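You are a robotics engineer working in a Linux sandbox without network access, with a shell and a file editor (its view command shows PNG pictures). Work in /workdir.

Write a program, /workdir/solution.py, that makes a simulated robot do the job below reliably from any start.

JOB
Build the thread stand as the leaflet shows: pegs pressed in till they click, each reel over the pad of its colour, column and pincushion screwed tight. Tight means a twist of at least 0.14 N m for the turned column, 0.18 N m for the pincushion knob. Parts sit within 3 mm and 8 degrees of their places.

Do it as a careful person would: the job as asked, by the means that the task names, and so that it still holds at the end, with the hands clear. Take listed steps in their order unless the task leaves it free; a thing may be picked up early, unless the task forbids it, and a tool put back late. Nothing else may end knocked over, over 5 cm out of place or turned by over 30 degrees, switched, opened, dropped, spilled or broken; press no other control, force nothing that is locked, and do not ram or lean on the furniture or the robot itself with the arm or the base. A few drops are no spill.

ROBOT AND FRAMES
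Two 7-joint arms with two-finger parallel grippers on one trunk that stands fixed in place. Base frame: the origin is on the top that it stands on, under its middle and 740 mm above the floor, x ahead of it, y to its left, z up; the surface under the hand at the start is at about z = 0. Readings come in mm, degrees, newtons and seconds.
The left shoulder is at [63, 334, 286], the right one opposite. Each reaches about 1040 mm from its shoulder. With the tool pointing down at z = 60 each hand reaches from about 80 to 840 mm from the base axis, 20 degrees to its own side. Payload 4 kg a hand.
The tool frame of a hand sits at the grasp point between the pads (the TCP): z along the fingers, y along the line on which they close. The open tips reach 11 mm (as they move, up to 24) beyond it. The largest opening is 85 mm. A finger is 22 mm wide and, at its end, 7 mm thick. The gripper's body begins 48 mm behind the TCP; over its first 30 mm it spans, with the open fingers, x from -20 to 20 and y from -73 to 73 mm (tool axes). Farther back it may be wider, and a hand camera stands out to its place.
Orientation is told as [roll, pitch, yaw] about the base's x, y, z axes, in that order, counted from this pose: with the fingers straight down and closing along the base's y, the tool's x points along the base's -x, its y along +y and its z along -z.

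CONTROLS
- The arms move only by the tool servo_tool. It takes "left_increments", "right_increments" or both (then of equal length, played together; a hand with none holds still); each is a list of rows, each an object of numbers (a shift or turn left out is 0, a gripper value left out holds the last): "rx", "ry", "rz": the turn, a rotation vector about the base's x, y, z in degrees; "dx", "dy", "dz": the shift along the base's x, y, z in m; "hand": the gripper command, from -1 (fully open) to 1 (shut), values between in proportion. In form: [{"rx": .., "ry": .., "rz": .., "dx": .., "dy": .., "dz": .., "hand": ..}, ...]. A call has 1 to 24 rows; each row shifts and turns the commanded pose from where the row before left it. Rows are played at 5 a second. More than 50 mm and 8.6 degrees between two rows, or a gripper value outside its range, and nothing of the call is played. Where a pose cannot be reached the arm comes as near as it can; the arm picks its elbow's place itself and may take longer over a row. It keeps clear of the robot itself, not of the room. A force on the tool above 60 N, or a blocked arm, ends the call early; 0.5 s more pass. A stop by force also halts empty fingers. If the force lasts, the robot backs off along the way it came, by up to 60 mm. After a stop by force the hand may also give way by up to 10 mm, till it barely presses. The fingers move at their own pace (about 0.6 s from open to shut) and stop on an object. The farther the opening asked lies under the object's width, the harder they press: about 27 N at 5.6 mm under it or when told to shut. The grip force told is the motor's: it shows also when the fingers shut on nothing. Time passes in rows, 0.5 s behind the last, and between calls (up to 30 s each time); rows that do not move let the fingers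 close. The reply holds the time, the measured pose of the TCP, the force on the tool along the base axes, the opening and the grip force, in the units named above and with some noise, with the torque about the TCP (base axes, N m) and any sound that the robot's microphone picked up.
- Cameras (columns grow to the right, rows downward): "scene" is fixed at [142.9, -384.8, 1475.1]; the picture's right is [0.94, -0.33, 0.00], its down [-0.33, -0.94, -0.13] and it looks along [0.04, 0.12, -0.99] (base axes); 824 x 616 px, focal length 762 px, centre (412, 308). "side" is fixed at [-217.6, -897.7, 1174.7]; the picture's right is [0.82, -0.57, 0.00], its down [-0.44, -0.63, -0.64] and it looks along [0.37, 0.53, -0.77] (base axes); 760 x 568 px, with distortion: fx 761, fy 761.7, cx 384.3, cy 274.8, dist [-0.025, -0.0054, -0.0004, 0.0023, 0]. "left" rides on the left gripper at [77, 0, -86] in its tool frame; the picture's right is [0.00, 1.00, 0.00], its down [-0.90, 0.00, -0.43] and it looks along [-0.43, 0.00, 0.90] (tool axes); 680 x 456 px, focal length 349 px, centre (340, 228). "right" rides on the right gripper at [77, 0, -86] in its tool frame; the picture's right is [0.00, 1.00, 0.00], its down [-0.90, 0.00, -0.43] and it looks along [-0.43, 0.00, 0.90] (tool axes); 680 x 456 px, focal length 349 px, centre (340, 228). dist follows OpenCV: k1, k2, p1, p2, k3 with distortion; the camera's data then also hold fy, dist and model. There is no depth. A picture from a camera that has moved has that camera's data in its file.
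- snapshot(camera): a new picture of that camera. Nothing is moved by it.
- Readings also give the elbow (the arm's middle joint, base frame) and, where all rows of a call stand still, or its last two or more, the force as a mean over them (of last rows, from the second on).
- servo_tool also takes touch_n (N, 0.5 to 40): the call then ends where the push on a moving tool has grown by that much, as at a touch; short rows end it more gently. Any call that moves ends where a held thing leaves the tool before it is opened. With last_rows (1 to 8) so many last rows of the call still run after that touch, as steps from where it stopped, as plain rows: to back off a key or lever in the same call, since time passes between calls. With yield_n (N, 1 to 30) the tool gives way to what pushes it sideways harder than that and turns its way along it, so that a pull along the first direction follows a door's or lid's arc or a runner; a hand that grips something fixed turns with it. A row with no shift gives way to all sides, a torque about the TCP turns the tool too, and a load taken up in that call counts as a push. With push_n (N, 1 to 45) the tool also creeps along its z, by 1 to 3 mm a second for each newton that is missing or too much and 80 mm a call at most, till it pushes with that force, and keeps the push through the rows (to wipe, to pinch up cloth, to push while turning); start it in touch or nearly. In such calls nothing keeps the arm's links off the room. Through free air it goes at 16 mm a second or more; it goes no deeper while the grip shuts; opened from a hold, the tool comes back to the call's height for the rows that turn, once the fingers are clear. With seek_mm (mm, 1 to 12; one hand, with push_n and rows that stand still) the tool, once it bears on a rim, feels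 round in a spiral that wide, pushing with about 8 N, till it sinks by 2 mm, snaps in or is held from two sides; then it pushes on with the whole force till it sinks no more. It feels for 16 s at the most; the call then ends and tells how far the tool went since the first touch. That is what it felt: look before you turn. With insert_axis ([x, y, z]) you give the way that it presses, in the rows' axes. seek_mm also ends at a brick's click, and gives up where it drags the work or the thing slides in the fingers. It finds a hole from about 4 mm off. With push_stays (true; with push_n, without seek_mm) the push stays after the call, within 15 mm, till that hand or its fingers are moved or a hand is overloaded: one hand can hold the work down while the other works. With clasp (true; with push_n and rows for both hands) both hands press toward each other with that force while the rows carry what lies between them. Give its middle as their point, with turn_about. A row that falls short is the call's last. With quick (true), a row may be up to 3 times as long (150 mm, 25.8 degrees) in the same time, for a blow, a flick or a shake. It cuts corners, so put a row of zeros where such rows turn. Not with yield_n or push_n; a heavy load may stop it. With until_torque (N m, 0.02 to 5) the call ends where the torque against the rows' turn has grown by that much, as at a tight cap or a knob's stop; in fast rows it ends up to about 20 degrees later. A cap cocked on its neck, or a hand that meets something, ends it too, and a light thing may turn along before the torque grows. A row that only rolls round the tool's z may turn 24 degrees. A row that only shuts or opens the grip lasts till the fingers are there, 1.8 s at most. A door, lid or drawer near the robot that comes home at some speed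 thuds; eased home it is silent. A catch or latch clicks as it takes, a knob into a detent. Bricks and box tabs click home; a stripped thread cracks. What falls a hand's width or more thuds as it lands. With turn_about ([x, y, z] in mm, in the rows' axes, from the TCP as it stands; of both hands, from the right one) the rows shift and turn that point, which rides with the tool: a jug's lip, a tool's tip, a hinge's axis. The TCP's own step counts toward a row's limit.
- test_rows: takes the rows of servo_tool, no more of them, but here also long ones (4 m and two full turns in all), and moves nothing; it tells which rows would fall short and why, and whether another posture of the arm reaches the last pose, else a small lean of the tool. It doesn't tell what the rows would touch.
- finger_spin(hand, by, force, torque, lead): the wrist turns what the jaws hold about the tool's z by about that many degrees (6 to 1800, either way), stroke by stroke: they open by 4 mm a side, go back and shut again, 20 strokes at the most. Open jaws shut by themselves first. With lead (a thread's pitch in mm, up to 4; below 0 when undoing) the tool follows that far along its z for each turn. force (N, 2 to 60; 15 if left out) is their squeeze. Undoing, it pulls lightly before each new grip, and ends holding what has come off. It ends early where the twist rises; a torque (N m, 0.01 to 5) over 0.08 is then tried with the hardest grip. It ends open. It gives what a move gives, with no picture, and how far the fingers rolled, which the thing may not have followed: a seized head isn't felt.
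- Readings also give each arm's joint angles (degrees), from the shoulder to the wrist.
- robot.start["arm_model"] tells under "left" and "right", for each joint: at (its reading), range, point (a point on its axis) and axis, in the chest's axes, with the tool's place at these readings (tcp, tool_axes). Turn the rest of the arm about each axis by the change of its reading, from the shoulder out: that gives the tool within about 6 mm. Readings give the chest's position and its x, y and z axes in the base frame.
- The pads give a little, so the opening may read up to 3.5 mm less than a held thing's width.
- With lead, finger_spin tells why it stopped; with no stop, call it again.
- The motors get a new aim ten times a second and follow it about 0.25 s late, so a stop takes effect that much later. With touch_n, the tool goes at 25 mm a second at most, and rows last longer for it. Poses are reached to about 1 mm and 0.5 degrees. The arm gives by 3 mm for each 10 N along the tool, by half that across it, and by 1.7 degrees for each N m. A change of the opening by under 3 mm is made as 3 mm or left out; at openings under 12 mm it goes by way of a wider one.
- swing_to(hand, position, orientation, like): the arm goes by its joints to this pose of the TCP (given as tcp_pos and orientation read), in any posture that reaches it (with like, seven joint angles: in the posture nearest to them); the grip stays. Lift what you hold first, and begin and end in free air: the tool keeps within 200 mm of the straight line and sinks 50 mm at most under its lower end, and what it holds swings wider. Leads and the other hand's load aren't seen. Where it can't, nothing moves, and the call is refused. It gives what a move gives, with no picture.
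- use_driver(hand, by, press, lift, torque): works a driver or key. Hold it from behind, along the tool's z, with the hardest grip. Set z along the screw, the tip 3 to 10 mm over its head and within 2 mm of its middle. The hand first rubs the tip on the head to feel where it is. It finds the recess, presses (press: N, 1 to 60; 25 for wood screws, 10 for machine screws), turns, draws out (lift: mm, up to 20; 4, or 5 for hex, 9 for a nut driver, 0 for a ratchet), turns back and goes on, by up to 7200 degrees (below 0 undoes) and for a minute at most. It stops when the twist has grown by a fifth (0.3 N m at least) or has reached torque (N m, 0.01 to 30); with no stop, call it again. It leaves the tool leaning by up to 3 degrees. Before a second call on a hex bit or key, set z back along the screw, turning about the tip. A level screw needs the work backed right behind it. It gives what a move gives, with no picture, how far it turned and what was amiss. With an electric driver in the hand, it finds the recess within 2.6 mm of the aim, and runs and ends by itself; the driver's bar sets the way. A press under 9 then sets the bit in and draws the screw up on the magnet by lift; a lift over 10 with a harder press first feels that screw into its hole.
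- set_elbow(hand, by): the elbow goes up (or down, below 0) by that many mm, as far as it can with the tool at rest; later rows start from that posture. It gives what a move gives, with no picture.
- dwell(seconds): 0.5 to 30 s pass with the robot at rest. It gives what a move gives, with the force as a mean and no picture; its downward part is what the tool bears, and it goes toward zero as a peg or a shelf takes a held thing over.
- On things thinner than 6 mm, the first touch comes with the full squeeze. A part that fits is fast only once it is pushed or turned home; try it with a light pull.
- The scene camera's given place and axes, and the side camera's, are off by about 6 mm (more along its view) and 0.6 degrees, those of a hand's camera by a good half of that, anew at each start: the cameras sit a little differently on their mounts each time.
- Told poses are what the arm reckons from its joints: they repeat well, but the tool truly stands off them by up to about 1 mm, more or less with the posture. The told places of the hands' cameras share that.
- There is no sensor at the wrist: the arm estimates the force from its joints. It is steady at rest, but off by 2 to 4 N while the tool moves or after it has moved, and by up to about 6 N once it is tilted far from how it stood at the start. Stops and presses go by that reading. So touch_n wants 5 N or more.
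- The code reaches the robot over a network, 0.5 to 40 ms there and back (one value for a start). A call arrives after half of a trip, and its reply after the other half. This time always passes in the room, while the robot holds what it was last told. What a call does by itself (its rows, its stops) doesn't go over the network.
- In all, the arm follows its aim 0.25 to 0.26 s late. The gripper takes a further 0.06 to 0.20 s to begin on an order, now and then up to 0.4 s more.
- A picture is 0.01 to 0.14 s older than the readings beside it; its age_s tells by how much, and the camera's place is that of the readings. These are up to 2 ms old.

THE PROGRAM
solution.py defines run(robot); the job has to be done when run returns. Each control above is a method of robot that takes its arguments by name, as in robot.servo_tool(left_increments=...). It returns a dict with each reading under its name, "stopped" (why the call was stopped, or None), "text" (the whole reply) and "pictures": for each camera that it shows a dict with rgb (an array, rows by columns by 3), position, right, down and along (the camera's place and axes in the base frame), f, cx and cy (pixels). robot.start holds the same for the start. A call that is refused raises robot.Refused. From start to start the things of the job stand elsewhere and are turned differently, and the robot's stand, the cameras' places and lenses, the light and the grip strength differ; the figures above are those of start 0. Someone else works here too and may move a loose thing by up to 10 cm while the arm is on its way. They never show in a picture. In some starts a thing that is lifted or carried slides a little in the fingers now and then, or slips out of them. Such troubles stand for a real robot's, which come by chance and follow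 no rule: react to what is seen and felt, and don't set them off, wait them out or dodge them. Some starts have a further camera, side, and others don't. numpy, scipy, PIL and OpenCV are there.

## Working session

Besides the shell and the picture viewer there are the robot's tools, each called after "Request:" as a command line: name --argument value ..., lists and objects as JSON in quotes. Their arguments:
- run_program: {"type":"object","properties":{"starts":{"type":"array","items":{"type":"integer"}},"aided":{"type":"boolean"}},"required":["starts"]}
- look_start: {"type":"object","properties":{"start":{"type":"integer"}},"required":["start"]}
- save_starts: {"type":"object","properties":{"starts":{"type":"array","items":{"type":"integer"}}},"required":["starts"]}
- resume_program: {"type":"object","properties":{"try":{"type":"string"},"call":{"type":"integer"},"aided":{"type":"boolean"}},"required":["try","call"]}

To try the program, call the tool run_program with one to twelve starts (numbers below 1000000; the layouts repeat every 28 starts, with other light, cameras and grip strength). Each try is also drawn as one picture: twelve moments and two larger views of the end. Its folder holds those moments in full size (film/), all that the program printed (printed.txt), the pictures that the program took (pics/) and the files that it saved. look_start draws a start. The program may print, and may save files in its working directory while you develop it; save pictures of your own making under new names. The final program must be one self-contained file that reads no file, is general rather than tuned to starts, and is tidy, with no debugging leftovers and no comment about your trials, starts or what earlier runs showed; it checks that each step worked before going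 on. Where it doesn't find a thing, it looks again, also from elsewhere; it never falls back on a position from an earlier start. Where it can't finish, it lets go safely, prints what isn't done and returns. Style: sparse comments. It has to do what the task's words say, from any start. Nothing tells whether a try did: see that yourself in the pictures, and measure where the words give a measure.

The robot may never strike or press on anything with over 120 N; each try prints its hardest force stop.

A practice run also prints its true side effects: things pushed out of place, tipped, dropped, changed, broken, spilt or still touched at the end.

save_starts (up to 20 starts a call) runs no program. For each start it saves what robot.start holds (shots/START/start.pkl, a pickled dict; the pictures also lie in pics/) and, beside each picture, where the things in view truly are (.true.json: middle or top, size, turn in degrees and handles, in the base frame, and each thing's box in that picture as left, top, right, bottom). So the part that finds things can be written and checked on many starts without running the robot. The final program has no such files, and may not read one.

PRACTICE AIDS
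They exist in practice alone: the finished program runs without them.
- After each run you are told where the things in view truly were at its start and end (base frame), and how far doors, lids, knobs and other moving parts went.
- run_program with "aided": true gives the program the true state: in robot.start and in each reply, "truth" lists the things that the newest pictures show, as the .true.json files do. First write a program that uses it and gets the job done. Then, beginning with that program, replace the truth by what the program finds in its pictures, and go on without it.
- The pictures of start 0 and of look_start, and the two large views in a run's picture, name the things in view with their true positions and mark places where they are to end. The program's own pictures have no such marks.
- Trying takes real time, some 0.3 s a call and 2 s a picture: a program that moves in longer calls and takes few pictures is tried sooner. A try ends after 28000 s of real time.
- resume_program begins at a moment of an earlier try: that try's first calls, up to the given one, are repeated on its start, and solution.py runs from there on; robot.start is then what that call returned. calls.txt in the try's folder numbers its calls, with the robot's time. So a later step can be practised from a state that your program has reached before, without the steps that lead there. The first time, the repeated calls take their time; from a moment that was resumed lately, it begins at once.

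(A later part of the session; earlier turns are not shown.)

```bash
cd /workdir && cp keep/solution_053.py solution.py && cmp solution.py runs/055_start467/solution.py && echo restored; d=runs/$(ls -t runs | head -1); echo $d; python - <<E
import cv2,glob,numpy as np
fs=sorted(glob.glob('$d/pics/*.png'))[-3:]
ims=[cv2.imread(f) for f in fs]
cv2.imwrite('my/b452c.png',np.hstack([cv2.resize(i,(int(i.shape[1]*500/i.shape[0]),500)) for i in ims]))
E
sed -n 1212,1463p solution.py
```

```text
restored
runs/058_start452
# ---------------------------------------------------------------- planning

SPINS = np.arange(0.0, 360.0, 15.0)
LYING_SPINS = (0.0, 15.0, 165.0, 180.0, 195.0, 345.0)
LEAFLET_SLOPE = 0.5


class Room:
    """What one arm has to keep clear of: the ground, the things but one and the rest of the robot."""

    def __init__(self, arm, ground, robot, things, without=None):
        self.arm, self.ground, self.robot = arm, ground, np.concatenate(robot)
        # Lowered a little, so that fingertips may come close over what a part lies on.
        self.things = np.concatenate([thing.cloud() for thing in things if thing is not without]) - UP * 1.7
        self.walls = np.array([ground.far, -ground.right - 10, ground.left - 10])
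        x, y, _ = np.concatenate([thing.cloud() for thing in things]).T
        self.limits = np.clip(np.max([x - ground.bay(y), -y, y], 1) + 5, self.walls, self.walls + [40, 90, 90])

    def clearance(self, pose, opening, closing_to=None, held=None):
        """The least room that the hand, and what it holds, has left after the margins."""
        p, R = pose
        boxes = hand_boxes(opening, closing_to)
        corners = p + box_corners([boxes[0] * [1, 0, 1] - boxes[1] * [0, 1, 0], boxes[1]]) @ R.T
        rest = corners[1:].reshape(-1, 3)
        tips = p + np.mgrid[-11:12:11, -1:2:2, 0:1].reshape(3, -1).T @ np.diag([1, boxes[1][0, 1], 0]) @ R.T + boxes[1][0, 2] * R[:, 2]
        room = [10 * (tips[:, 2] - self.ground.height(tips) - 0.8).min() + 2, (rest[:, 2] - self.ground.height(rest, 30)).min() - 2,
                self.inside(corners, self.limits)]
        for cloud, margin in ((self.things, np.array([2.5, 3, 4, 5, 6, 8, 7, 8])), (self.robot, 10)):
            local = (cloud - p) @ R
            local = local[(abs(local[:, :2]) < 140).all(1) & (local[:, 2] < 60)]
            if len(local):
                room.append((box_distance(local, boxes) - margin).min())
        if held is not None:
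            load = held.carried(pose)
            local = (np.concatenate([self.things, self.robot]) - load.middle) @ frame(load.axis)
            out = np.maximum([np.hypot(*local[:, :2].T) - load.shape.radius, abs(local[:, 2]) - load.shape.height / 2], 0)
            room += [np.hypot(*out).min() - 8, load.cloud()[:, 2].min() - BOARD_TOP - 6, self.inside(load.cloud(), self.limits)]
        return min(room)

    def inside(self, points, limits):
        """The least distance to the leaflet's slope and the right and left walls."""
        x, y, z = points.reshape(-1, 3).T
        ahead = x - np.maximum(LEAFLET_SLOPE * np.minimum(z, 300), self.ground.bay(y))
        return (limits - np.max([ahead, -y, y], 1)).min()

    def fits(self, poses):
        """Whether the joints allow the poses, one after the other, with the links inside the room."""
        p, R = (np.array(column) for column in zip(*poses))
        q, elbow, wrist = self.arm.posture(p, R)
        return (np.isfinite(self.arm.strain(p, R)).all() and (abs(np.diff(q, axis=0)) < 60).all()
                and self.inside(np.stack([elbow, wrist]), self.walls) > 45)

    def route(self, a, b, opening, held=None):
        """A free way from a to b: across at the lowest height that will do, else by a detour; None if there is none."""
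        ends = [(pose[0], min(self.clearance(pose, opening, held=held) - 0.5, 0)) for pose in (a, b)]

        def free(poses):
            margins = (min(8, *(least + np.linalg.norm(pose[0] - p) / 5 for p, least in ends)) for pose in poses)
            return self.fits(poses) and all(self.clearance(pose, opening, held=held) > margin for pose, margin in zip(poses, margins))

        def through(stops):
            legs = [self.arm.arc(p, q) for p, q in zip(stops, stops[1:])]
            return [pose for leg in legs for pose in leg + leg[-1:]][:-1]

        if ends[1][1] < -2:
            return None
        first = max(min(a[0][2], 220), b[0][2])
        for height in np.arange(first, first + 90, 22):
            stops = [(np.append(pose[0][:2], height), pose[1]) for pose in (a, b)]
            legs = [Arm.line(a, stops[0]), self.arm.arc(*stops), Arm.line(stops[1], b)]
            if height < 311 and all(free(leg) for leg in legs):
                return [pose for leg in legs for pose in leg + leg[-1:]][:-1]
        stops = self.detour(a, b, lambda p, q: free(self.arm.arc(p, q)))
        return stops and through(stops)

    def detour(self, a, b, joined):
        """Stops between a and b, found by growing branches from both ends toward easy postures."""
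        chance, trees = np.random.default_rng(0), ([[a]], [[b]])
        for k in range(240):
            tree, facing = trees[k % 2], trees[1 - k % 2]
            branch = tree[chance.integers(len(tree))]
            v = self.arm.polar(branch[-1])
            v += (np.array([430, v[1], 215, 0, 0, v[5]]) - v) * chance.random(6) * 0.8 + chance.normal(size=6) * [35, 9, 20, 6, 6, 20]
            stop = self.arm.from_polar(v)
            if v[2] < 310 and joined(branch[-1], stop):
                tree.append(branch + [stop])
                for other in (facing[0], facing[chance.integers(len(facing))]):
                    if joined(stop, other[-1]):
                        return (tree[-1] + other[::-1])[::1 - 2 * (k % 2)]
        return None

    def shaft(self, pose, way, length, opening, closing_to=None):
        """The clearance along a straight approach that ends at the pose; below zero if it is not free."""
        poses = [(pose[0] + way * s, pose[1]) for s in np.linspace(0, length, int(length / 22) + 2)]
        room = self.clearance(pose, opening, closing_to)
        if room < 0 or not self.fits(poses):
            return -1.0
        return min([room] + [self.clearance(q, opening) for q in poses[1:]])

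    def placings(self, held, target):
        """Free poses that put the held part where the target is, with their costs and spins, the easiest first."""
        found = []
        for spin in SPINS if target.tilt < 50 or abs(held.axis[1]) > 0.7 else LYING_SPINS:
            pose = set_down(held, target, spin)
            cost = float(self.arm.strain(*pose)) + abs(self.arm.posture(*pose)[0][6]) / 300
            if np.isfinite(cost) and pose[1][2, 2] < -0.4:
                room = self.shaft(pose, UP, rise(held), Grasp.opening(held.shape), held.shape.width)
                if room >= 0:
                    found.append((cost + np.exp(-room / 4), spin, pose))
        return sorted(found, key=lambda entry: entry[0])

    def side_grasps(self, thing, leans, seats, skews=(None,)):
        down = thing.tilt > 50 and thing.shape.lies
        flips = (False, True) if thing.shape.reversible and down else (False,)
        choices = itertools.product(flips, seats, LYING_SPINS if down else SPINS, both_ways(leans), skews)
        return self.free_grasps([Grasp(self.arm, thing, *choice) for choice in choices], thing)

    def end_grasps(self, thing):
        skews = (0, -6, 6) if thing.shape is PEG else (0, -12, 12)
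        choices = itertools.product((False, True), (0, -6, 6, -9, 9), both_ways((0, 15, 30, 37, 41, 45, 60)), skews)
        return self.free_grasps([EndGrasp(self.arm, thing, *choice) for choice in choices if thing.shape.reversible], thing)

    def free_grasps(self, grasps, thing, most=24):
        """The grasps that have room, with their costs and poses, roughly the easiest first."""
        found, arm = [], self.arm
        for grasp in grasps if self.inside(thing.cloud(), self.limits) > 0 else []:
            pose, holds = grasp.reach(thing, self.ground)
            if holds and pose[1][2, 2] < -0.4:
                cost = float(arm.strain(*pose)) + abs(arm.posture(*pose)[0][6]) / 300 + angle(-pose[1][:, 2], UP) / 100
                if np.isfinite(cost):
                    found.append((cost + grasp.cost + 3 * abs(pose[1][2, 1]) * (thing.tilt > 50), grasp, pose))
        free, counts = [], collections.Counter()
        for cost, grasp, pose in sorted(found, key=lambda entry: entry[0]):
            if len(free) < most and counts[grasp.lean, grasp.seat] < 4:
                room = self.shaft(pose, arm.way(pose), rise(thing), grasp.gape, grasp.shape.width)
                if room >= 0:
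                    counts[grasp.lean, grasp.seat] += 1
                    free.append((cost + np.exp(-room / 4), grasp, pose))
        return free

    def transfers(self, grasps, thing, targets, most=8):
        """The grasps that serve a target, each with its best target and their joint cost; none that led nowhere before."""
        found, options = [], {}
        for cost, grasp, pose in grasps:
            key = type(grasp), grasp.lean, grasp.seat
            if key not in options:
                held = grasp.hold(thing, pose)
                barred = [place for hold, place in self.arm.dead_ends if hold.lies_like(held)]
                options[key] = [(option, target) for target in targets if not any(map(target.lies_like, barred))
                                for option in self.placings(held, target)[:4]]
            if options[key]:
                costs = [own + np.linalg.norm(rotvec(R @ pose[1].T)) / 300 + gap(p, pose[0]) / 700 for (own, _, (p, R)), _ in options[key]]
                found.append((cost + min(costs), grasp, options[key][int(np.argmin(costs))][1]))
                if len(found) >= most:
                    break
        return found


class Grasp:
    """A way to take a part: where along its axis, the turn about that axis, and the tool's lean from it.

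    With a skew the jaws open no wider than needed, go close to the boards, stand askew to a lying part and turn it
    as they shut.
    """

    def __init__(self, arm, thing, flip, seat, spin, lean, skew):
        self.arm, self.shape = arm, thing.shape
        self.flip, self.seat, self.spin, self.lean, self.skew = flip, seat, spin, lean, skew or 0
        self.axes = frame(self.orient(thing).axis) @ about(UP, spin)
        self.gape = self.opening(thing.shape) if skew is None else thing.shape.width + 8 + 0.55 * abs(skew)
        self.margin = 6.0 if skew is None else 1.2
        self.cost = abs(self.skew) / 20 + (abs(abs(lean) - 45) / 50 if thing.tilt > 50 else abs(lean) / 25)

    def orient(self, thing):
        return thing.flipped() if self.flip else thing

    def fingertips(self, p, R):
        """The corners of both fingertips, from shut to open."""
        tip, spread = tip_reach(self.shape.width), np.linspace(self.shape.width / 2, self.gape / 2 + 8, 3)
        return p + np.array([[[[x, side * y, tip] for x in (-11, 11)] for side in (-1, 1)] for y in spread]) @ R.T

    def reach(self, thing, ground):
        """The hand's pose, kept off what the part rests on, and whether the pads then reach far enough to hold."""
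        thing, shape = self.orient(thing), self.shape
        R = about(UP, self.skew) @ align(self.axes[:, 2], thing.axis) @ self.axes @ about(SIDEWAYS, -self.lean) @ DOWNWARD
        seat = thing.base + thing.axis * self.seat
        p = seat - R[:, 2] * (tip_reach(shape.width) - 12)
        tips = self.fingertips(p, R)
        if thing.tilt > 50 and shape.lies:
            lift = max((np.maximum(ground.height(tips, self.margin), seat[2] - shape.width / 2) + 1.0 - tips[..., 2]).max(), 0)
            return (p + UP * lift, R), seat[2] - tips[0, :, :, 2].min(1).max() - lift > min(shape.width / 4, 3)
        back = max((ground.height(tips, self.margin) + 1.0 - tips[..., 2]).max() / max(-R[2, 2], 0.3), 0)
        if shape is DISH:
            back = max(back, (4.5 - (tips - thing.base) @ thing.axis).max())
        elif abs(self.lean) >= 30:
            back = max(back, 7.5 * self.arm.by_post(seat))
        return (p - R[:, 2] * back, R), back < 8

    def pose(self, thing, ground):
        return self.reach(thing, ground)[0]

    def hold(self, thing, pose):
        """The part in the tool's axes, once the jaws have centred it."""
        part = self.orient(thing).relative(pose)
        axis = unit(part.axis * [1, 0, 1])
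        return part.at((part.base + part.axis * self.seat) * [1, 0, 1] - axis * self.seat, axis)

    @staticmethod
    def opening(shape):
        return shape.width + (18 if shape is KNOB else 13)


class EndGrasp(Grasp):
    """Takes a lying part by its ends; the seat lies to one side of its axis, and the tool leans round that axis."""

    def __init__(self, arm, thing, flip, seat, lean, skew):
        super().__init__(arm, thing, flip, seat, 0.0, lean, skew)
        self.shape = thing.shape.endwise()
        self.gape, self.cost = self.shape.width + 10 + 0.5 * abs(skew), (abs(seat) + abs(skew)) / 20

    def reach(self, thing, ground):
        y, tip = about(UP, self.skew) @ self.orient(thing).axis, tip_reach(self.shape.width)
        down = unit(y * y[2] - UP)
        z = about(y, self.lean) @ down
        R = np.column_stack([np.cross(y, z), y, z])
        p = thing.middle - z * (tip - 12) + np.cross(y, down) * self.seat
        tips = self.fingertips(p, R)
        floor = np.maximum(ground.height(tips, self.margin), thing.middle[2] - thing.shape.radius - 34 * abs(y[2]))
        p = p + UP * max((floor + 1.0 - tips[..., 2]).max(), 0)
        x, _, z = (thing.middle - p) @ R
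        return (p, R), min(tip - z, 11 - abs(x)) > 1.8

    def hold(self, thing, pose):
        middle = (thing.middle - pose[0]) @ pose[1] * [1, 0, 1]
        return Thing(thing.name, self.shape, middle - SIDEWAYS * self.shape.height / 2, SIDEWAYS)


def both_ways(leans):
    return sorted({side * lean for side in (1, -1) for lean in leans})


def rise(thing):
    """How far above its grasp the hand looks at a part, and lifts it to."""
    return 75.0 if thing.shape in (PEG, COLUMN) else 65.0


def set_down(held, target, spin):
    """The pose that puts the held part where the target is, with the hand turned by spin about the part."""
    R = frame(target.axis) @ about(UP, spin) @ DOWNWARD @ align(held.axis, -UP)
    return target.base - R @ held.base, R
```

View /workdir/my/b452c.png

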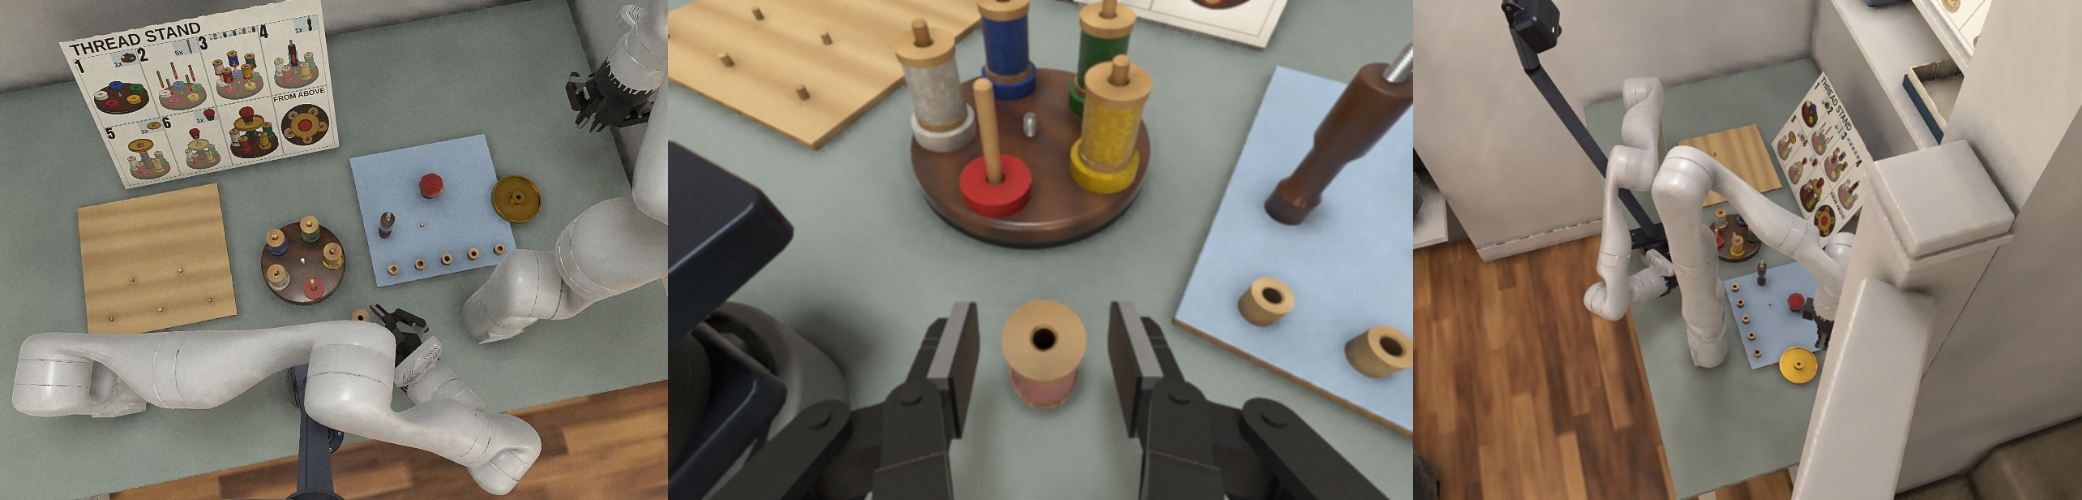

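Request:
run_program --starts '[468,469,470,471]'

```text
start 468: the program ran to its end; ended at 805 s after 385 calls; force stops 0; side effects: none; picture: runs/059_start468/film.png
truly, at the start (base frame, mm): thread stand foot middle [350.0, -159.0, 18.0], turned -170.0 degrees; red cotton reel middle [329.0, 170.0, 31.0], turned 8.0 degrees; yellow cotton reel middle [272.0, 195.0, 31.0], turned -69.0 degrees; green cotton reel middle [410.0, 9.0, 31.0], turned -105.0 degrees; blue cotton reel middle [118.0, -8.0, 23.0], turned 44.0 degrees; white cotton reel middle [157.0, 113.0, 23.0], turned 22.0 degrees; pin dish middle [322.0, -559.0, 16.0], turned -119.0 degrees; wooden peg middle [225.0, -330.0, 42.0], turned -90.0 degrees; wooden peg middle [225.0, -380.0, 42.0], turned -90.0 degrees; wooden peg middle [225.0, -430.0, 42.0], turned -90.0 degrees; wooden peg middle [225.0, -480.0, 42.0], turned -90.0 degrees; wooden peg middle [225.0, -530.0, 42.0], turned -90.0 degrees; turned column middle [300.0, -330.0, 63.0], turned -90.0 degrees; pincushion knob middle [410.0, -306.0, 33.0], turned -153.0 degrees; thread stand leaflet middle [594.0, -272.0, 133.0], turned -90.0 degrees; thread stand board middle [330.0, -430.0, 12.0], turned -90.0 degrees
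truly, at the end (base frame, mm): thread stand foot middle [350.0, -159.0, 18.0], turned -170.0 degrees; red cotton reel middle [341.0, -105.0, 56.0], turned 2.0 degrees; yellow cotton reel middle [296.0, -150.0, 56.0], turned -45.0 degrees; green cotton reel middle [326.0, -208.0, 56.0], turned 180.0 degrees; blue cotton reel middle [389.0, -197.0, 56.0], turned 70.0 degrees; white cotton reel middle [398.0, -133.0, 56.0], turned -23.0 degrees; pin dish middle [350.0, -158.0, 115.0], turned -49.0 degrees; wooden peg middle [340.0, -105.0, 56.0], turned -85.0 degrees; wooden peg middle [295.0, -151.0, 56.0], turned -75.0 degrees; wooden peg middle [326.0, -208.0, 56.0], turned -58.0 degrees; wooden peg middle [389.0, -197.0, 56.0], turned -26.0 degrees; wooden peg middle [398.0, -133.0, 56.0], turned -32.0 degrees; turned column middle [350.0, -159.0, 77.0], turned -62.0 degrees; pincushion knob middle [350.0, -159.0, 148.0], turned -117.0 degrees; thread stand board middle [330.0, -429.0, 12.0], turned -90.0 degrees; reel board middle [330.0, 100.0, 9.0], turned -90.0 degrees
The thread stand is built.

start 469: the program ran to its end; ended at 936 s after 451 calls; force stops 0; side effects: none; picture: runs/059_start469/film.png
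truly, at the start (base frame, mm): thread stand foot middle [321.0, -186.0, 18.0], turned -85.0 degrees; red cotton reel middle [393.0, -12.0, 31.0], turned 111.0 degrees; yellow cotton reel middle [142.0, 180.0, 23.0], turned 114.0 degrees; green cotton reel middle [365.0, 277.0, 15.0], turned 179.0 degrees; blue cotton reel middle [163.0, 24.0, 23.0], turned -103.0 degrees; white cotton reel middle [153.0, 121.0, 15.0], turned 89.0 degrees; pin dish middle [308.0, -570.0, 15.0], turned 83.0 degrees; wooden peg middle [225.0, -330.0, 42.0], turned -90.0 degrees; wooden peg middle [225.0, -380.0, 42.0], turned -90.0 degrees; wooden peg middle [225.0, -430.0, 42.0], turned -90.0 degrees; wooden peg middle [225.0, -480.0, 42.0], turned -90.0 degrees; wooden peg middle [225.0, -530.0, 42.0], turned -90.0 degrees; turned column middle [300.0, -330.0, 63.0], turned -90.0 degrees; pincushion knob middle [365.0, -456.0, 33.0], turned -161.0 degrees; thread stand leaflet middle [600.0, -110.0, 133.0], turned -91.0 degrees; reel board middle [330.0, 100.0, 9.0], turned -90.0 degrees
truly, at the end (base frame, mm): thread stand foot middle [321.0, -186.0, 18.0], turned -85.0 degrees; red cotton reel middle [267.0, -192.0, 56.0], turned 88.0 degrees; yellow cotton reel middle [308.0, -240.0, 56.0], turned 66.0 degrees; green cotton reel middle [368.0, -214.0, 56.0], turned -15.0 degrees; blue cotton reel middle [362.0, -150.0, 56.0], turned -88.0 degrees; white cotton reel middle [300.0, -136.0, 56.0], turned -45.0 degrees; pin dish middle [321.0, -186.0, 115.0], turned 164.0 degrees; wooden peg middle [266.0, -191.0, 56.0], turned -118.0 degrees; wooden peg middle [309.0, -240.0, 56.0], turned -73.0 degrees; wooden peg middle [368.0, -214.0, 56.0], turned -59.0 degrees; wooden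 peg middle [362.0, -150.0, 56.0], turned -11.0 degrees; wooden peg middle [299.0, -136.0, 56.0], turned -30.0 degrees; turned column middle [321.0, -186.0, 77.0], turned -74.0 degrees; pincushion knob middle [321.0, -186.0, 148.0], turned -99.0 degrees; thread stand board middle [330.0, -430.0, 12.0], turned -90.0 degrees; reel board middle [330.0, 100.0, 9.0], turned -90.0 degrees
Setback: the foot is not where it was.
The thread stand is built.

start 470: the program ran to its end; ended at 817 s after 382 calls; force stops 0; side effects: none; picture: runs/059_start470/film.png
truly, at the start (base frame, mm): thread stand foot middle [290.0, -161.0, 18.0], turned 156.0 degrees; red cotton reel middle [378.0, 143.0, 31.0], turned 58.0 degrees; yellow cotton reel middle [149.0, 110.0, 23.0], turned 70.0 degrees; green cotton reel middle [293.0, 193.0, 31.0], turned -97.0 degrees; blue cotton reel middle [169.0, 34.0, 15.0], turned 87.0 degrees; white cotton reel middle [201.0, 176.0, 31.0], turned 25.0 degrees; pin dish middle [299.0, -585.0, 14.0], turned 84.0 degrees; wooden peg middle [225.0, -330.0, 42.0], turned -90.0 degrees; wooden peg middle [225.0, -380.0, 42.0], turned -90.0 degrees; wooden peg middle [225.0, -430.0, 42.0], turned -90.0 degrees; wooden peg middle [225.0, -480.0, 42.0], turned -90.0 degrees; wooden peg middle [225.0, -530.0, 42.0], turned -90.0 degrees; turned column middle [300.0, -330.0, 63.0], turned -90.0 degrees; pincushion knob middle [397.0, -383.0, 33.0], turned 65.0 degrees; thread stand board middle [330.0, -430.0, 12.0], turned -90.0 degrees; thread stand leaflet middle [604.0, -82.0, 133.0], turned -96.0 degrees
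truly, at the end (base frame, mm): thread stand foot middle [290.0, -161.0, 18.0], turned 156.0 degrees; red cotton reel middle [312.0, -111.0, 56.0], turned 58.0 degrees; yellow cotton reel middle [249.0, -125.0, 56.0], turned 39.0 degrees; green cotton reel middle [242.0, -189.0, 56.0], turned -77.0 degrees; blue cotton reel middle [302.0, -214.0, 56.0], turned -150.0 degrees; white cotton reel middle [344.0, -166.0, 56.0], turned -15.0 degrees; pin dish middle [290.0, -161.0, 115.0], turned 162.0 degrees; wooden peg middle [312.0, -110.0, 56.0], turned -98.0 degrees; wooden peg middle [249.0, -124.0, 56.0], turned -84.0 degrees; wooden peg middle [302.0, -215.0, 56.0], turned -14.0 degrees; wooden peg middle [345.0, -166.0, 56.0], turned -36.0 degrees; turned column middle [290.0, -161.0, 77.0], turned -64.0 degrees; pincushion knob middle [290.0, -161.0, 148.0], turned 117.0 degrees; thread stand board middle [330.0, -428.0, 12.0], turned -90.0 degrees; reel board middle [330.0, 100.0, 9.0], turned -90.0 degrees
The thread stand is built.

start 471: the program ran to its end; ended at 845 s after 388 calls; force stops 0; side effects: none; picture: runs/059_start471/film.png
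truly, at the start (base frame, mm): thread stand foot middle [226.0, 189.0, 18.0], turned -94.0 degrees; red cotton reel middle [298.0, 389.0, 31.0], turned -77.0 degrees; yellow cotton reel middle [159.0, 529.0, 31.0], turned -145.0 degrees; green cotton reel middle [290.0, 559.0, 31.0], turned 66.0 degrees; blue cotton reel middle [107.0, 431.0, 23.0], turned -69.0 degrees; white cotton reel middle [193.0, 475.0, 31.0], turned 13.0 degrees; pin dish middle [264.0, -238.0, 13.0], turned -38.0 degrees; wooden peg middle [175.0, 20.0, 42.0], turned -90.0 degrees; wooden peg middle [175.0, -30.0, 42.0], turned -90.0 degrees; wooden peg middle [175.0, -80.0, 42.0], turned -90.0 degrees; wooden peg middle [175.0, -130.0, 42.0], turned -90.0 degrees; wooden peg middle [175.0, -180.0, 42.0], turned -90.0 degrees; turned column middle [250.0, 20.0, 63.0], turned -90.0 degrees; pincushion knob middle [281.0, -111.0, 33.0], turned 107.0 degrees; thread stand leaflet middle [547.0, 100.0, 133.0], turned -90.0 degrees; thread stand board middle [280.0, -80.0, 12.0], turned -90.0 degrees
truly, at the end (base frame, mm): thread stand foot middle [226.0, 189.0, 18.0], turned -94.0 degrees; red cotton reel middle [171.0, 193.0, 56.0], turned -81.0 degrees; yellow cotton reel middle [206.0, 139.0, 56.0], turned 110.0 degrees; green cotton reel middle [267.0, 154.0, 56.0], turned -3.0 degrees; blue cotton reel middle [273.0, 219.0, 56.0], turned 54.0 degrees; white cotton reel middle [212.0, 243.0, 56.0], turned -31.0 degrees; pin dish middle [226.0, 190.0, 115.0], turned 7.0 degrees; wooden peg middle [171.0, 193.0, 56.0], turned -63.0 degrees; wooden peg middle [205.0, 138.0, 56.0], turned -88.0 degrees; wooden peg middle [268.0, 154.0, 56.0], turned -102.0 degrees; wooden peg middle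 [272.0, 219.0, 56.0], turned -76.0 degrees; wooden peg middle [212.0, 243.0, 56.0], turned -125.0 degrees; turned column middle [226.0, 189.0, 77.0], turned -87.0 degrees; pincushion knob middle [226.0, 189.0, 148.0], turned 128.0 degrees; reel board middle [280.0, 450.0, 9.0], turned -90.0 degrees; thread stand board middle [280.0, -80.0, 12.0], turned -90.0 degrees
Setback: the knob is not where it was.
The thread stand is built.
```

```bash
cd /workdir && cmp solution.py keep/solution_053.py && echo final && python - <<'E'
import cv2,glob,numpy as np
top,bot=[],[]
for d in sorted(glob.glob('runs/059_start*')):
    f=sorted(x for x in glob.glob(d+'/film/*.png') if x.split('/')[-1][0].isdigit())[-1]
    a=cv2.resize(cv2.imread(f),(510,381)); cv2.putText(a,d[-3:],(5,25),0,0.8,(0,255,255),2); top.append(a)
    bot.append(cv2.resize(cv2.imread(sorted(glob.glob(d+'/pics/*.png'))[-1]),(510,342)))
cv2.imwrite('my/e059.png',np.vstack([np.hstack(top),np.hstack(bot)]))
runs={468:((350,-159),-170,[(341,-105),(296,-150),(326,-208),(389,-197),(398,-133)]),
469:((321,-186),-85,[(267,-192),(308,-240),(368,-214),(362,-150),(300,-136)]),
470:((290,-161),156,[(312,-111),(249,-125),(242,-189),(302,-214),(344,-166)]),
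471:((226,189),-94,[(171,193),(206,139),(267,154),(273,219),(212,243)])}
for s,(c,t,ps) in runs.items():
    a=np.radians(t-90+72*np.arange(5)); want=np.array(c)+55*np.c_[np.cos(a),np.sin(a)]
    print(s,np.round(np.linalg.norm(want-np.array(ps),axis=1),1))
E
grep -n "foot is not where" -B14 -A4 solution.py; awk '{print $1,$2,$4}' runs/059_start469/calls.txt | head -130 | tr '\n' ';'
```

```text
final
468 [0.6 1.4 0.4 0.6 0.6]
469 [1.4 0.7 0.4 0.5 0.8]
470 [0.4 0.8 0.6 1.  1. ]
471 [0.2 1.2 1.2 0.9 0.9]
1837-        return None
1838-
1839-    def aim_at(self, arm, step, touched):
1840-        """Finds the foot and the held part in one picture; if that leaves doubt about the part, it looks again."""
1841-        view = self.look(arm)
1842-        held, support = fit_held(arm.held, view, touched)
1843-        if step.shape in SLENDER and (support < 0.7 or np.linalg.norm(held.base - arm.held.base) > 2.5):
1844-            held, support = fit_held(arm.held, self.look_aside(arm, view) or view, touched)
1845-        arm.held = held
1846-        if support < 0.5:
1847-            self.put_aside(arm)
1848-            raise Trouble(f'the {step.name} lay askew in the fingers')
1849-        if not self.scene.fit_foot(view, self.load(arm)):
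1850-            self.lost = True
1851:            raise Trouble('the foot is not where it was')
1852-
1853-    def mount(self, arm, step):
1854-        """Lowers the held part into its place."""
1855-        scene = self.scene
--
1968-            if tight or arm.opening < 5:
1969-                break
1970-        self.withdraw(arm)
1971-        arm.unwind()
1972-        self.scene.mounted[step] = step.home
1973-        self.check_seat(arm, step)
1974-        if not tight or self.scene.mounted[step] != step.home:
1975-            raise Trouble(f'the {step} is not screwed tight')
1976-
1977-    def check_seat(self, arm, step):
1978-        """Sees that the part sits in its place, and how high."""
1979-        scene, view = self.scene, self.look(arm)
1980-        if not scene.fit_foot(view, [step.on(scene.foot, scene.mounted[step])], without=step):
1981-            self.lost = True
1982:            raise Trouble('the foot is not where it was')
1983-        thing, support = fit_height(step.on(scene.foot, step.home), view, scene.stand(without=step), step.entry - step.home)
1984-        if support < 0.45:
1985-            del scene.mounted[step]
1986-            self.lost = True
1 1.1 servo_tool;2 3.4 servo_tool;3 10.4 swing_to;4 11.1 servo_tool;5 13.3 servo_tool;6 21.0 swing_to;7 22.9 servo_tool;8 22.9 snapshot;9 25.2 swing_to;10 26.7 servo_tool;11 26.7 snapshot;12 28.4 servo_tool;13 28.5 snapshot;14 29.6 servo_tool;15 29.6 snapshot;16 31.6 servo_tool;17 31.6 snapshot;18 33.1 servo_tool;19 33.1 snapshot;20 34.9 servo_tool;21 34.9 snapshot;22 36.0 servo_tool;23 36.0 snapshot;24 38.1 servo_tool;25 38.1 snapshot;26 39.8 servo_tool;27 39.9 snapshot;28 44.3 servo_tool;29 44.4 test_rows;30 48.5 servo_tool;31 48.5 snapshot;32 48.5 test_rows;33 52.5 servo_tool;34 52.5 snapshot;35 52.5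 test_rows;36 57.8 servo_tool;37 58.5 servo_tool;38 58.6 snapshot;39 63.6 servo_tool;40 63.6 test_rows;41 67.6 servo_tool;42 67.6 snapshot;43 67.6 test_rows;44 71.5 servo_tool;45 71.6 snapshot;46 71.6 test_rows;47 76.9 servo_tool;48 77.7 servo_tool;49 77.7 snapshot;50 91.1 servo_tool;51 93.4 servo_tool;52 95.7 servo_tool;53 97.1 servo_tool;54 97.1 test_rows;55 101.8 servo_tool;56 101.8 snapshot;57 102.8 servo_tool;58 106.3 servo_tool;59 107.5 servo_tool;60 108.8 servo_tool;61 108.9 test_rows;62 111.2 servo_tool;63 111.2 snapshot;64 112.3 servo_tool;65 113.8 servo_tool;66 114.5 servo_tool;67 116.0 servo_tool;68 117.4 servo_tool;69 118.7 servo_tool;70 120.0 servo_tool;71 120.9 servo_tool;72 121.0 snapshot;73 121.1 test_rows;74 123.0 servo_tool;75 123.9 servo_tool;76 124.6 servo_tool;77 125.4 servo_tool;78 126.8 servo_tool;79 129.9 servo_tool;80 130.8 servo_tool;81 131.9 servo_tool;82 132.3 test_rows;83 134.8 servo_tool;84 134.9 snapshot;85 135.8 servo_tool;86 139.5 servo_tool;87 140.6 servo_tool;88 142.2 servo_tool;89 142.2 test_rows;90 144.6 servo_tool;91 144.6 snapshot;92 146.1 servo_tool;93 147.6 servo_tool;94 148.3 servo_tool;95 149.0 servo_tool;96 149.8 servo_tool;97 151.1 servo_tool;98 152.0 servo_tool;99 152.0 snapshot;100 153.1 servo_tool;101 154.6 servo_tool;102 155.3 servo_tool;103 156.0 servo_tool;104 156.8 servo_tool;105 158.1 servo_tool;106 159.1 servo_tool;107 159.1 snapshot;108 160.1 servo_tool;109 161.8 servo_tool;110 162.5 servo_tool;111 164.1 servo_tool;112 165.1 servo_tool;113 166.0 servo_tool;114 167.3 servo_tool;115 169.1 servo_tool;116 170.4 servo_tool;117 171.3 servo_tool;118 176.8 servo_tool;119 176.8 test_rows;120 179.9 servo_tool;121 179.9 snapshot;122 180.9 servo_tool;123 184.4 servo_tool;124 185.4 servo_tool;125 186.7 servo_tool;126 186.8 test_rows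;127 190.3 servo_tool;128 190.3 snapshot;129 191.4 servo_tool;130 192.9 servo_tool;
```

View /workdir/my/e059.png

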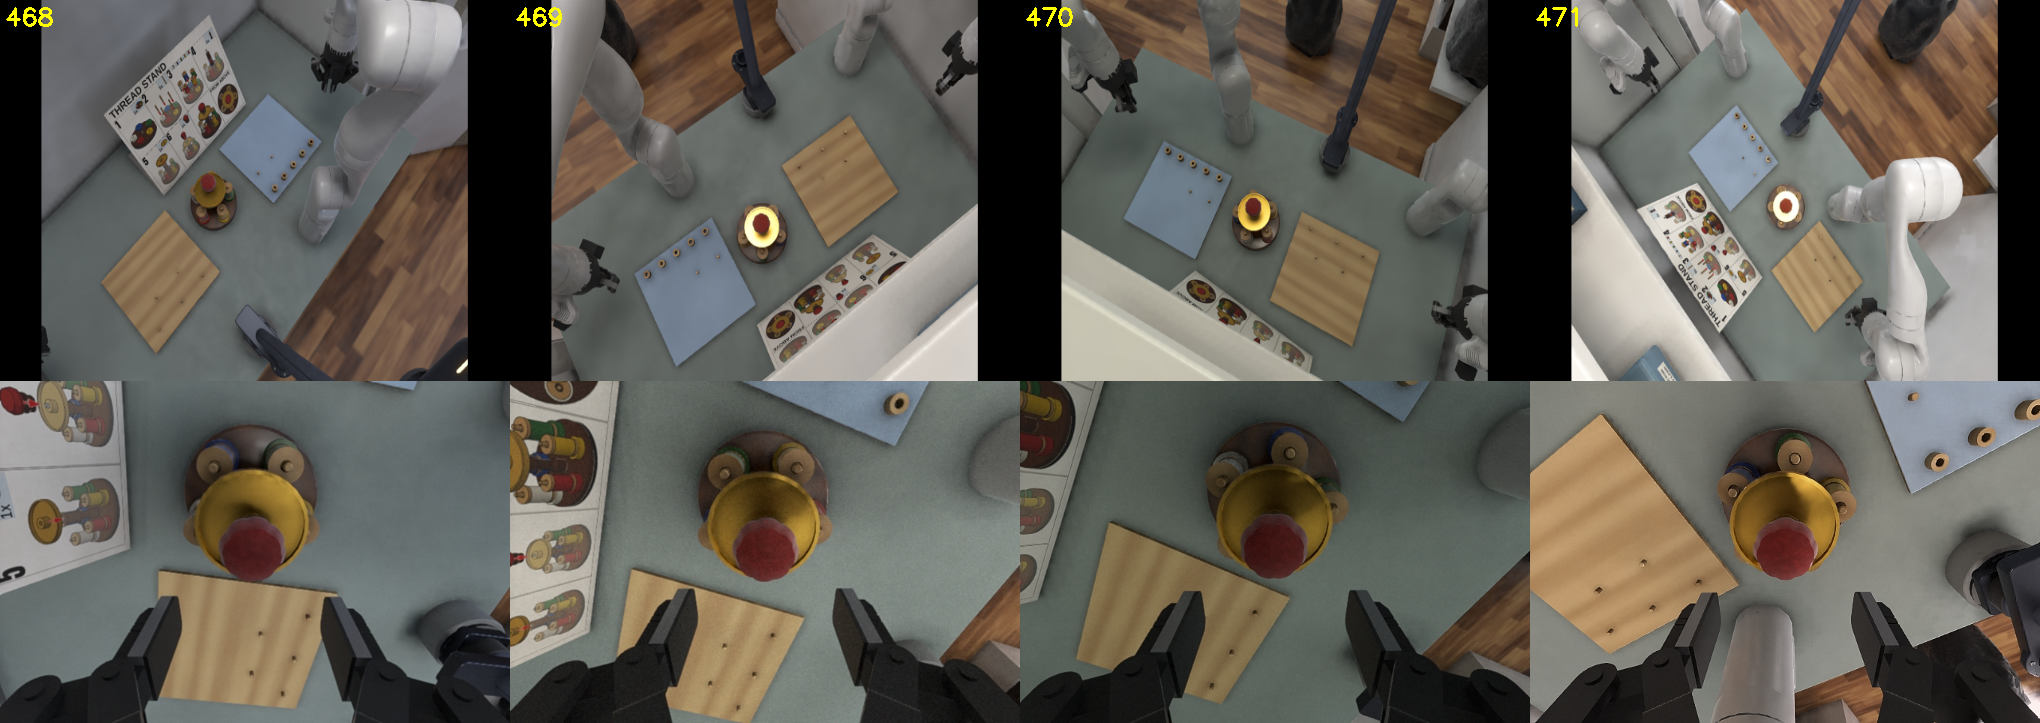

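```bash
cd /workdir && python - <<'E'
import cv2,glob,numpy as np
fs=sorted(f for f in glob.glob('runs/059_start470/pics/*.png') if 'scene' not in f and 'side' not in f)
fs=fs[len(fs)//2:][:24]
ims=[]
for f in fs:
    a=cv2.resize(cv2.imread(f),(340,228)); cv2.putText(a,f.split('/')[-1][:-4],(5,20),0,0.6,(0,255,255),2); ims.append(a)
while len(ims)%6: ims.append(0*ims[0])
cv2.imwrite('my/p470.png',np.vstack([np.hstack(ims[i:i+6]) for i in range(0,len(ims),6)]))
E
```

```text
(no output)
```

View /workdir/my/p470.png

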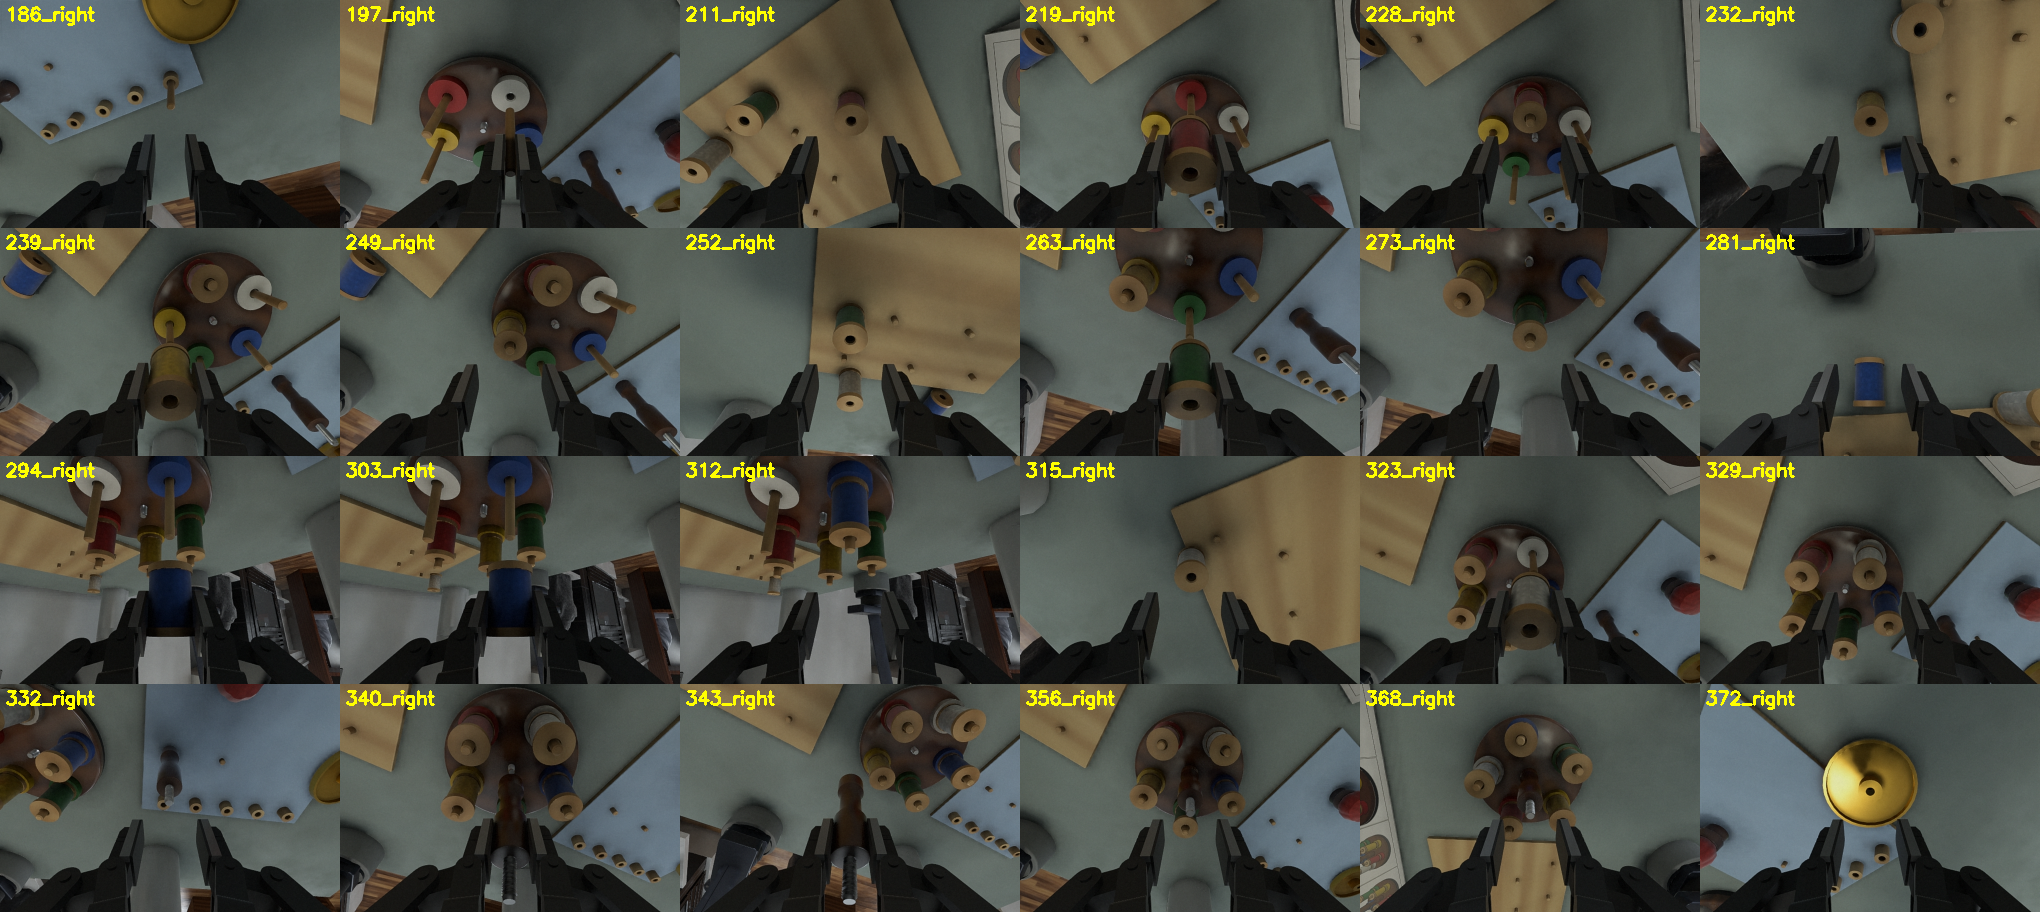

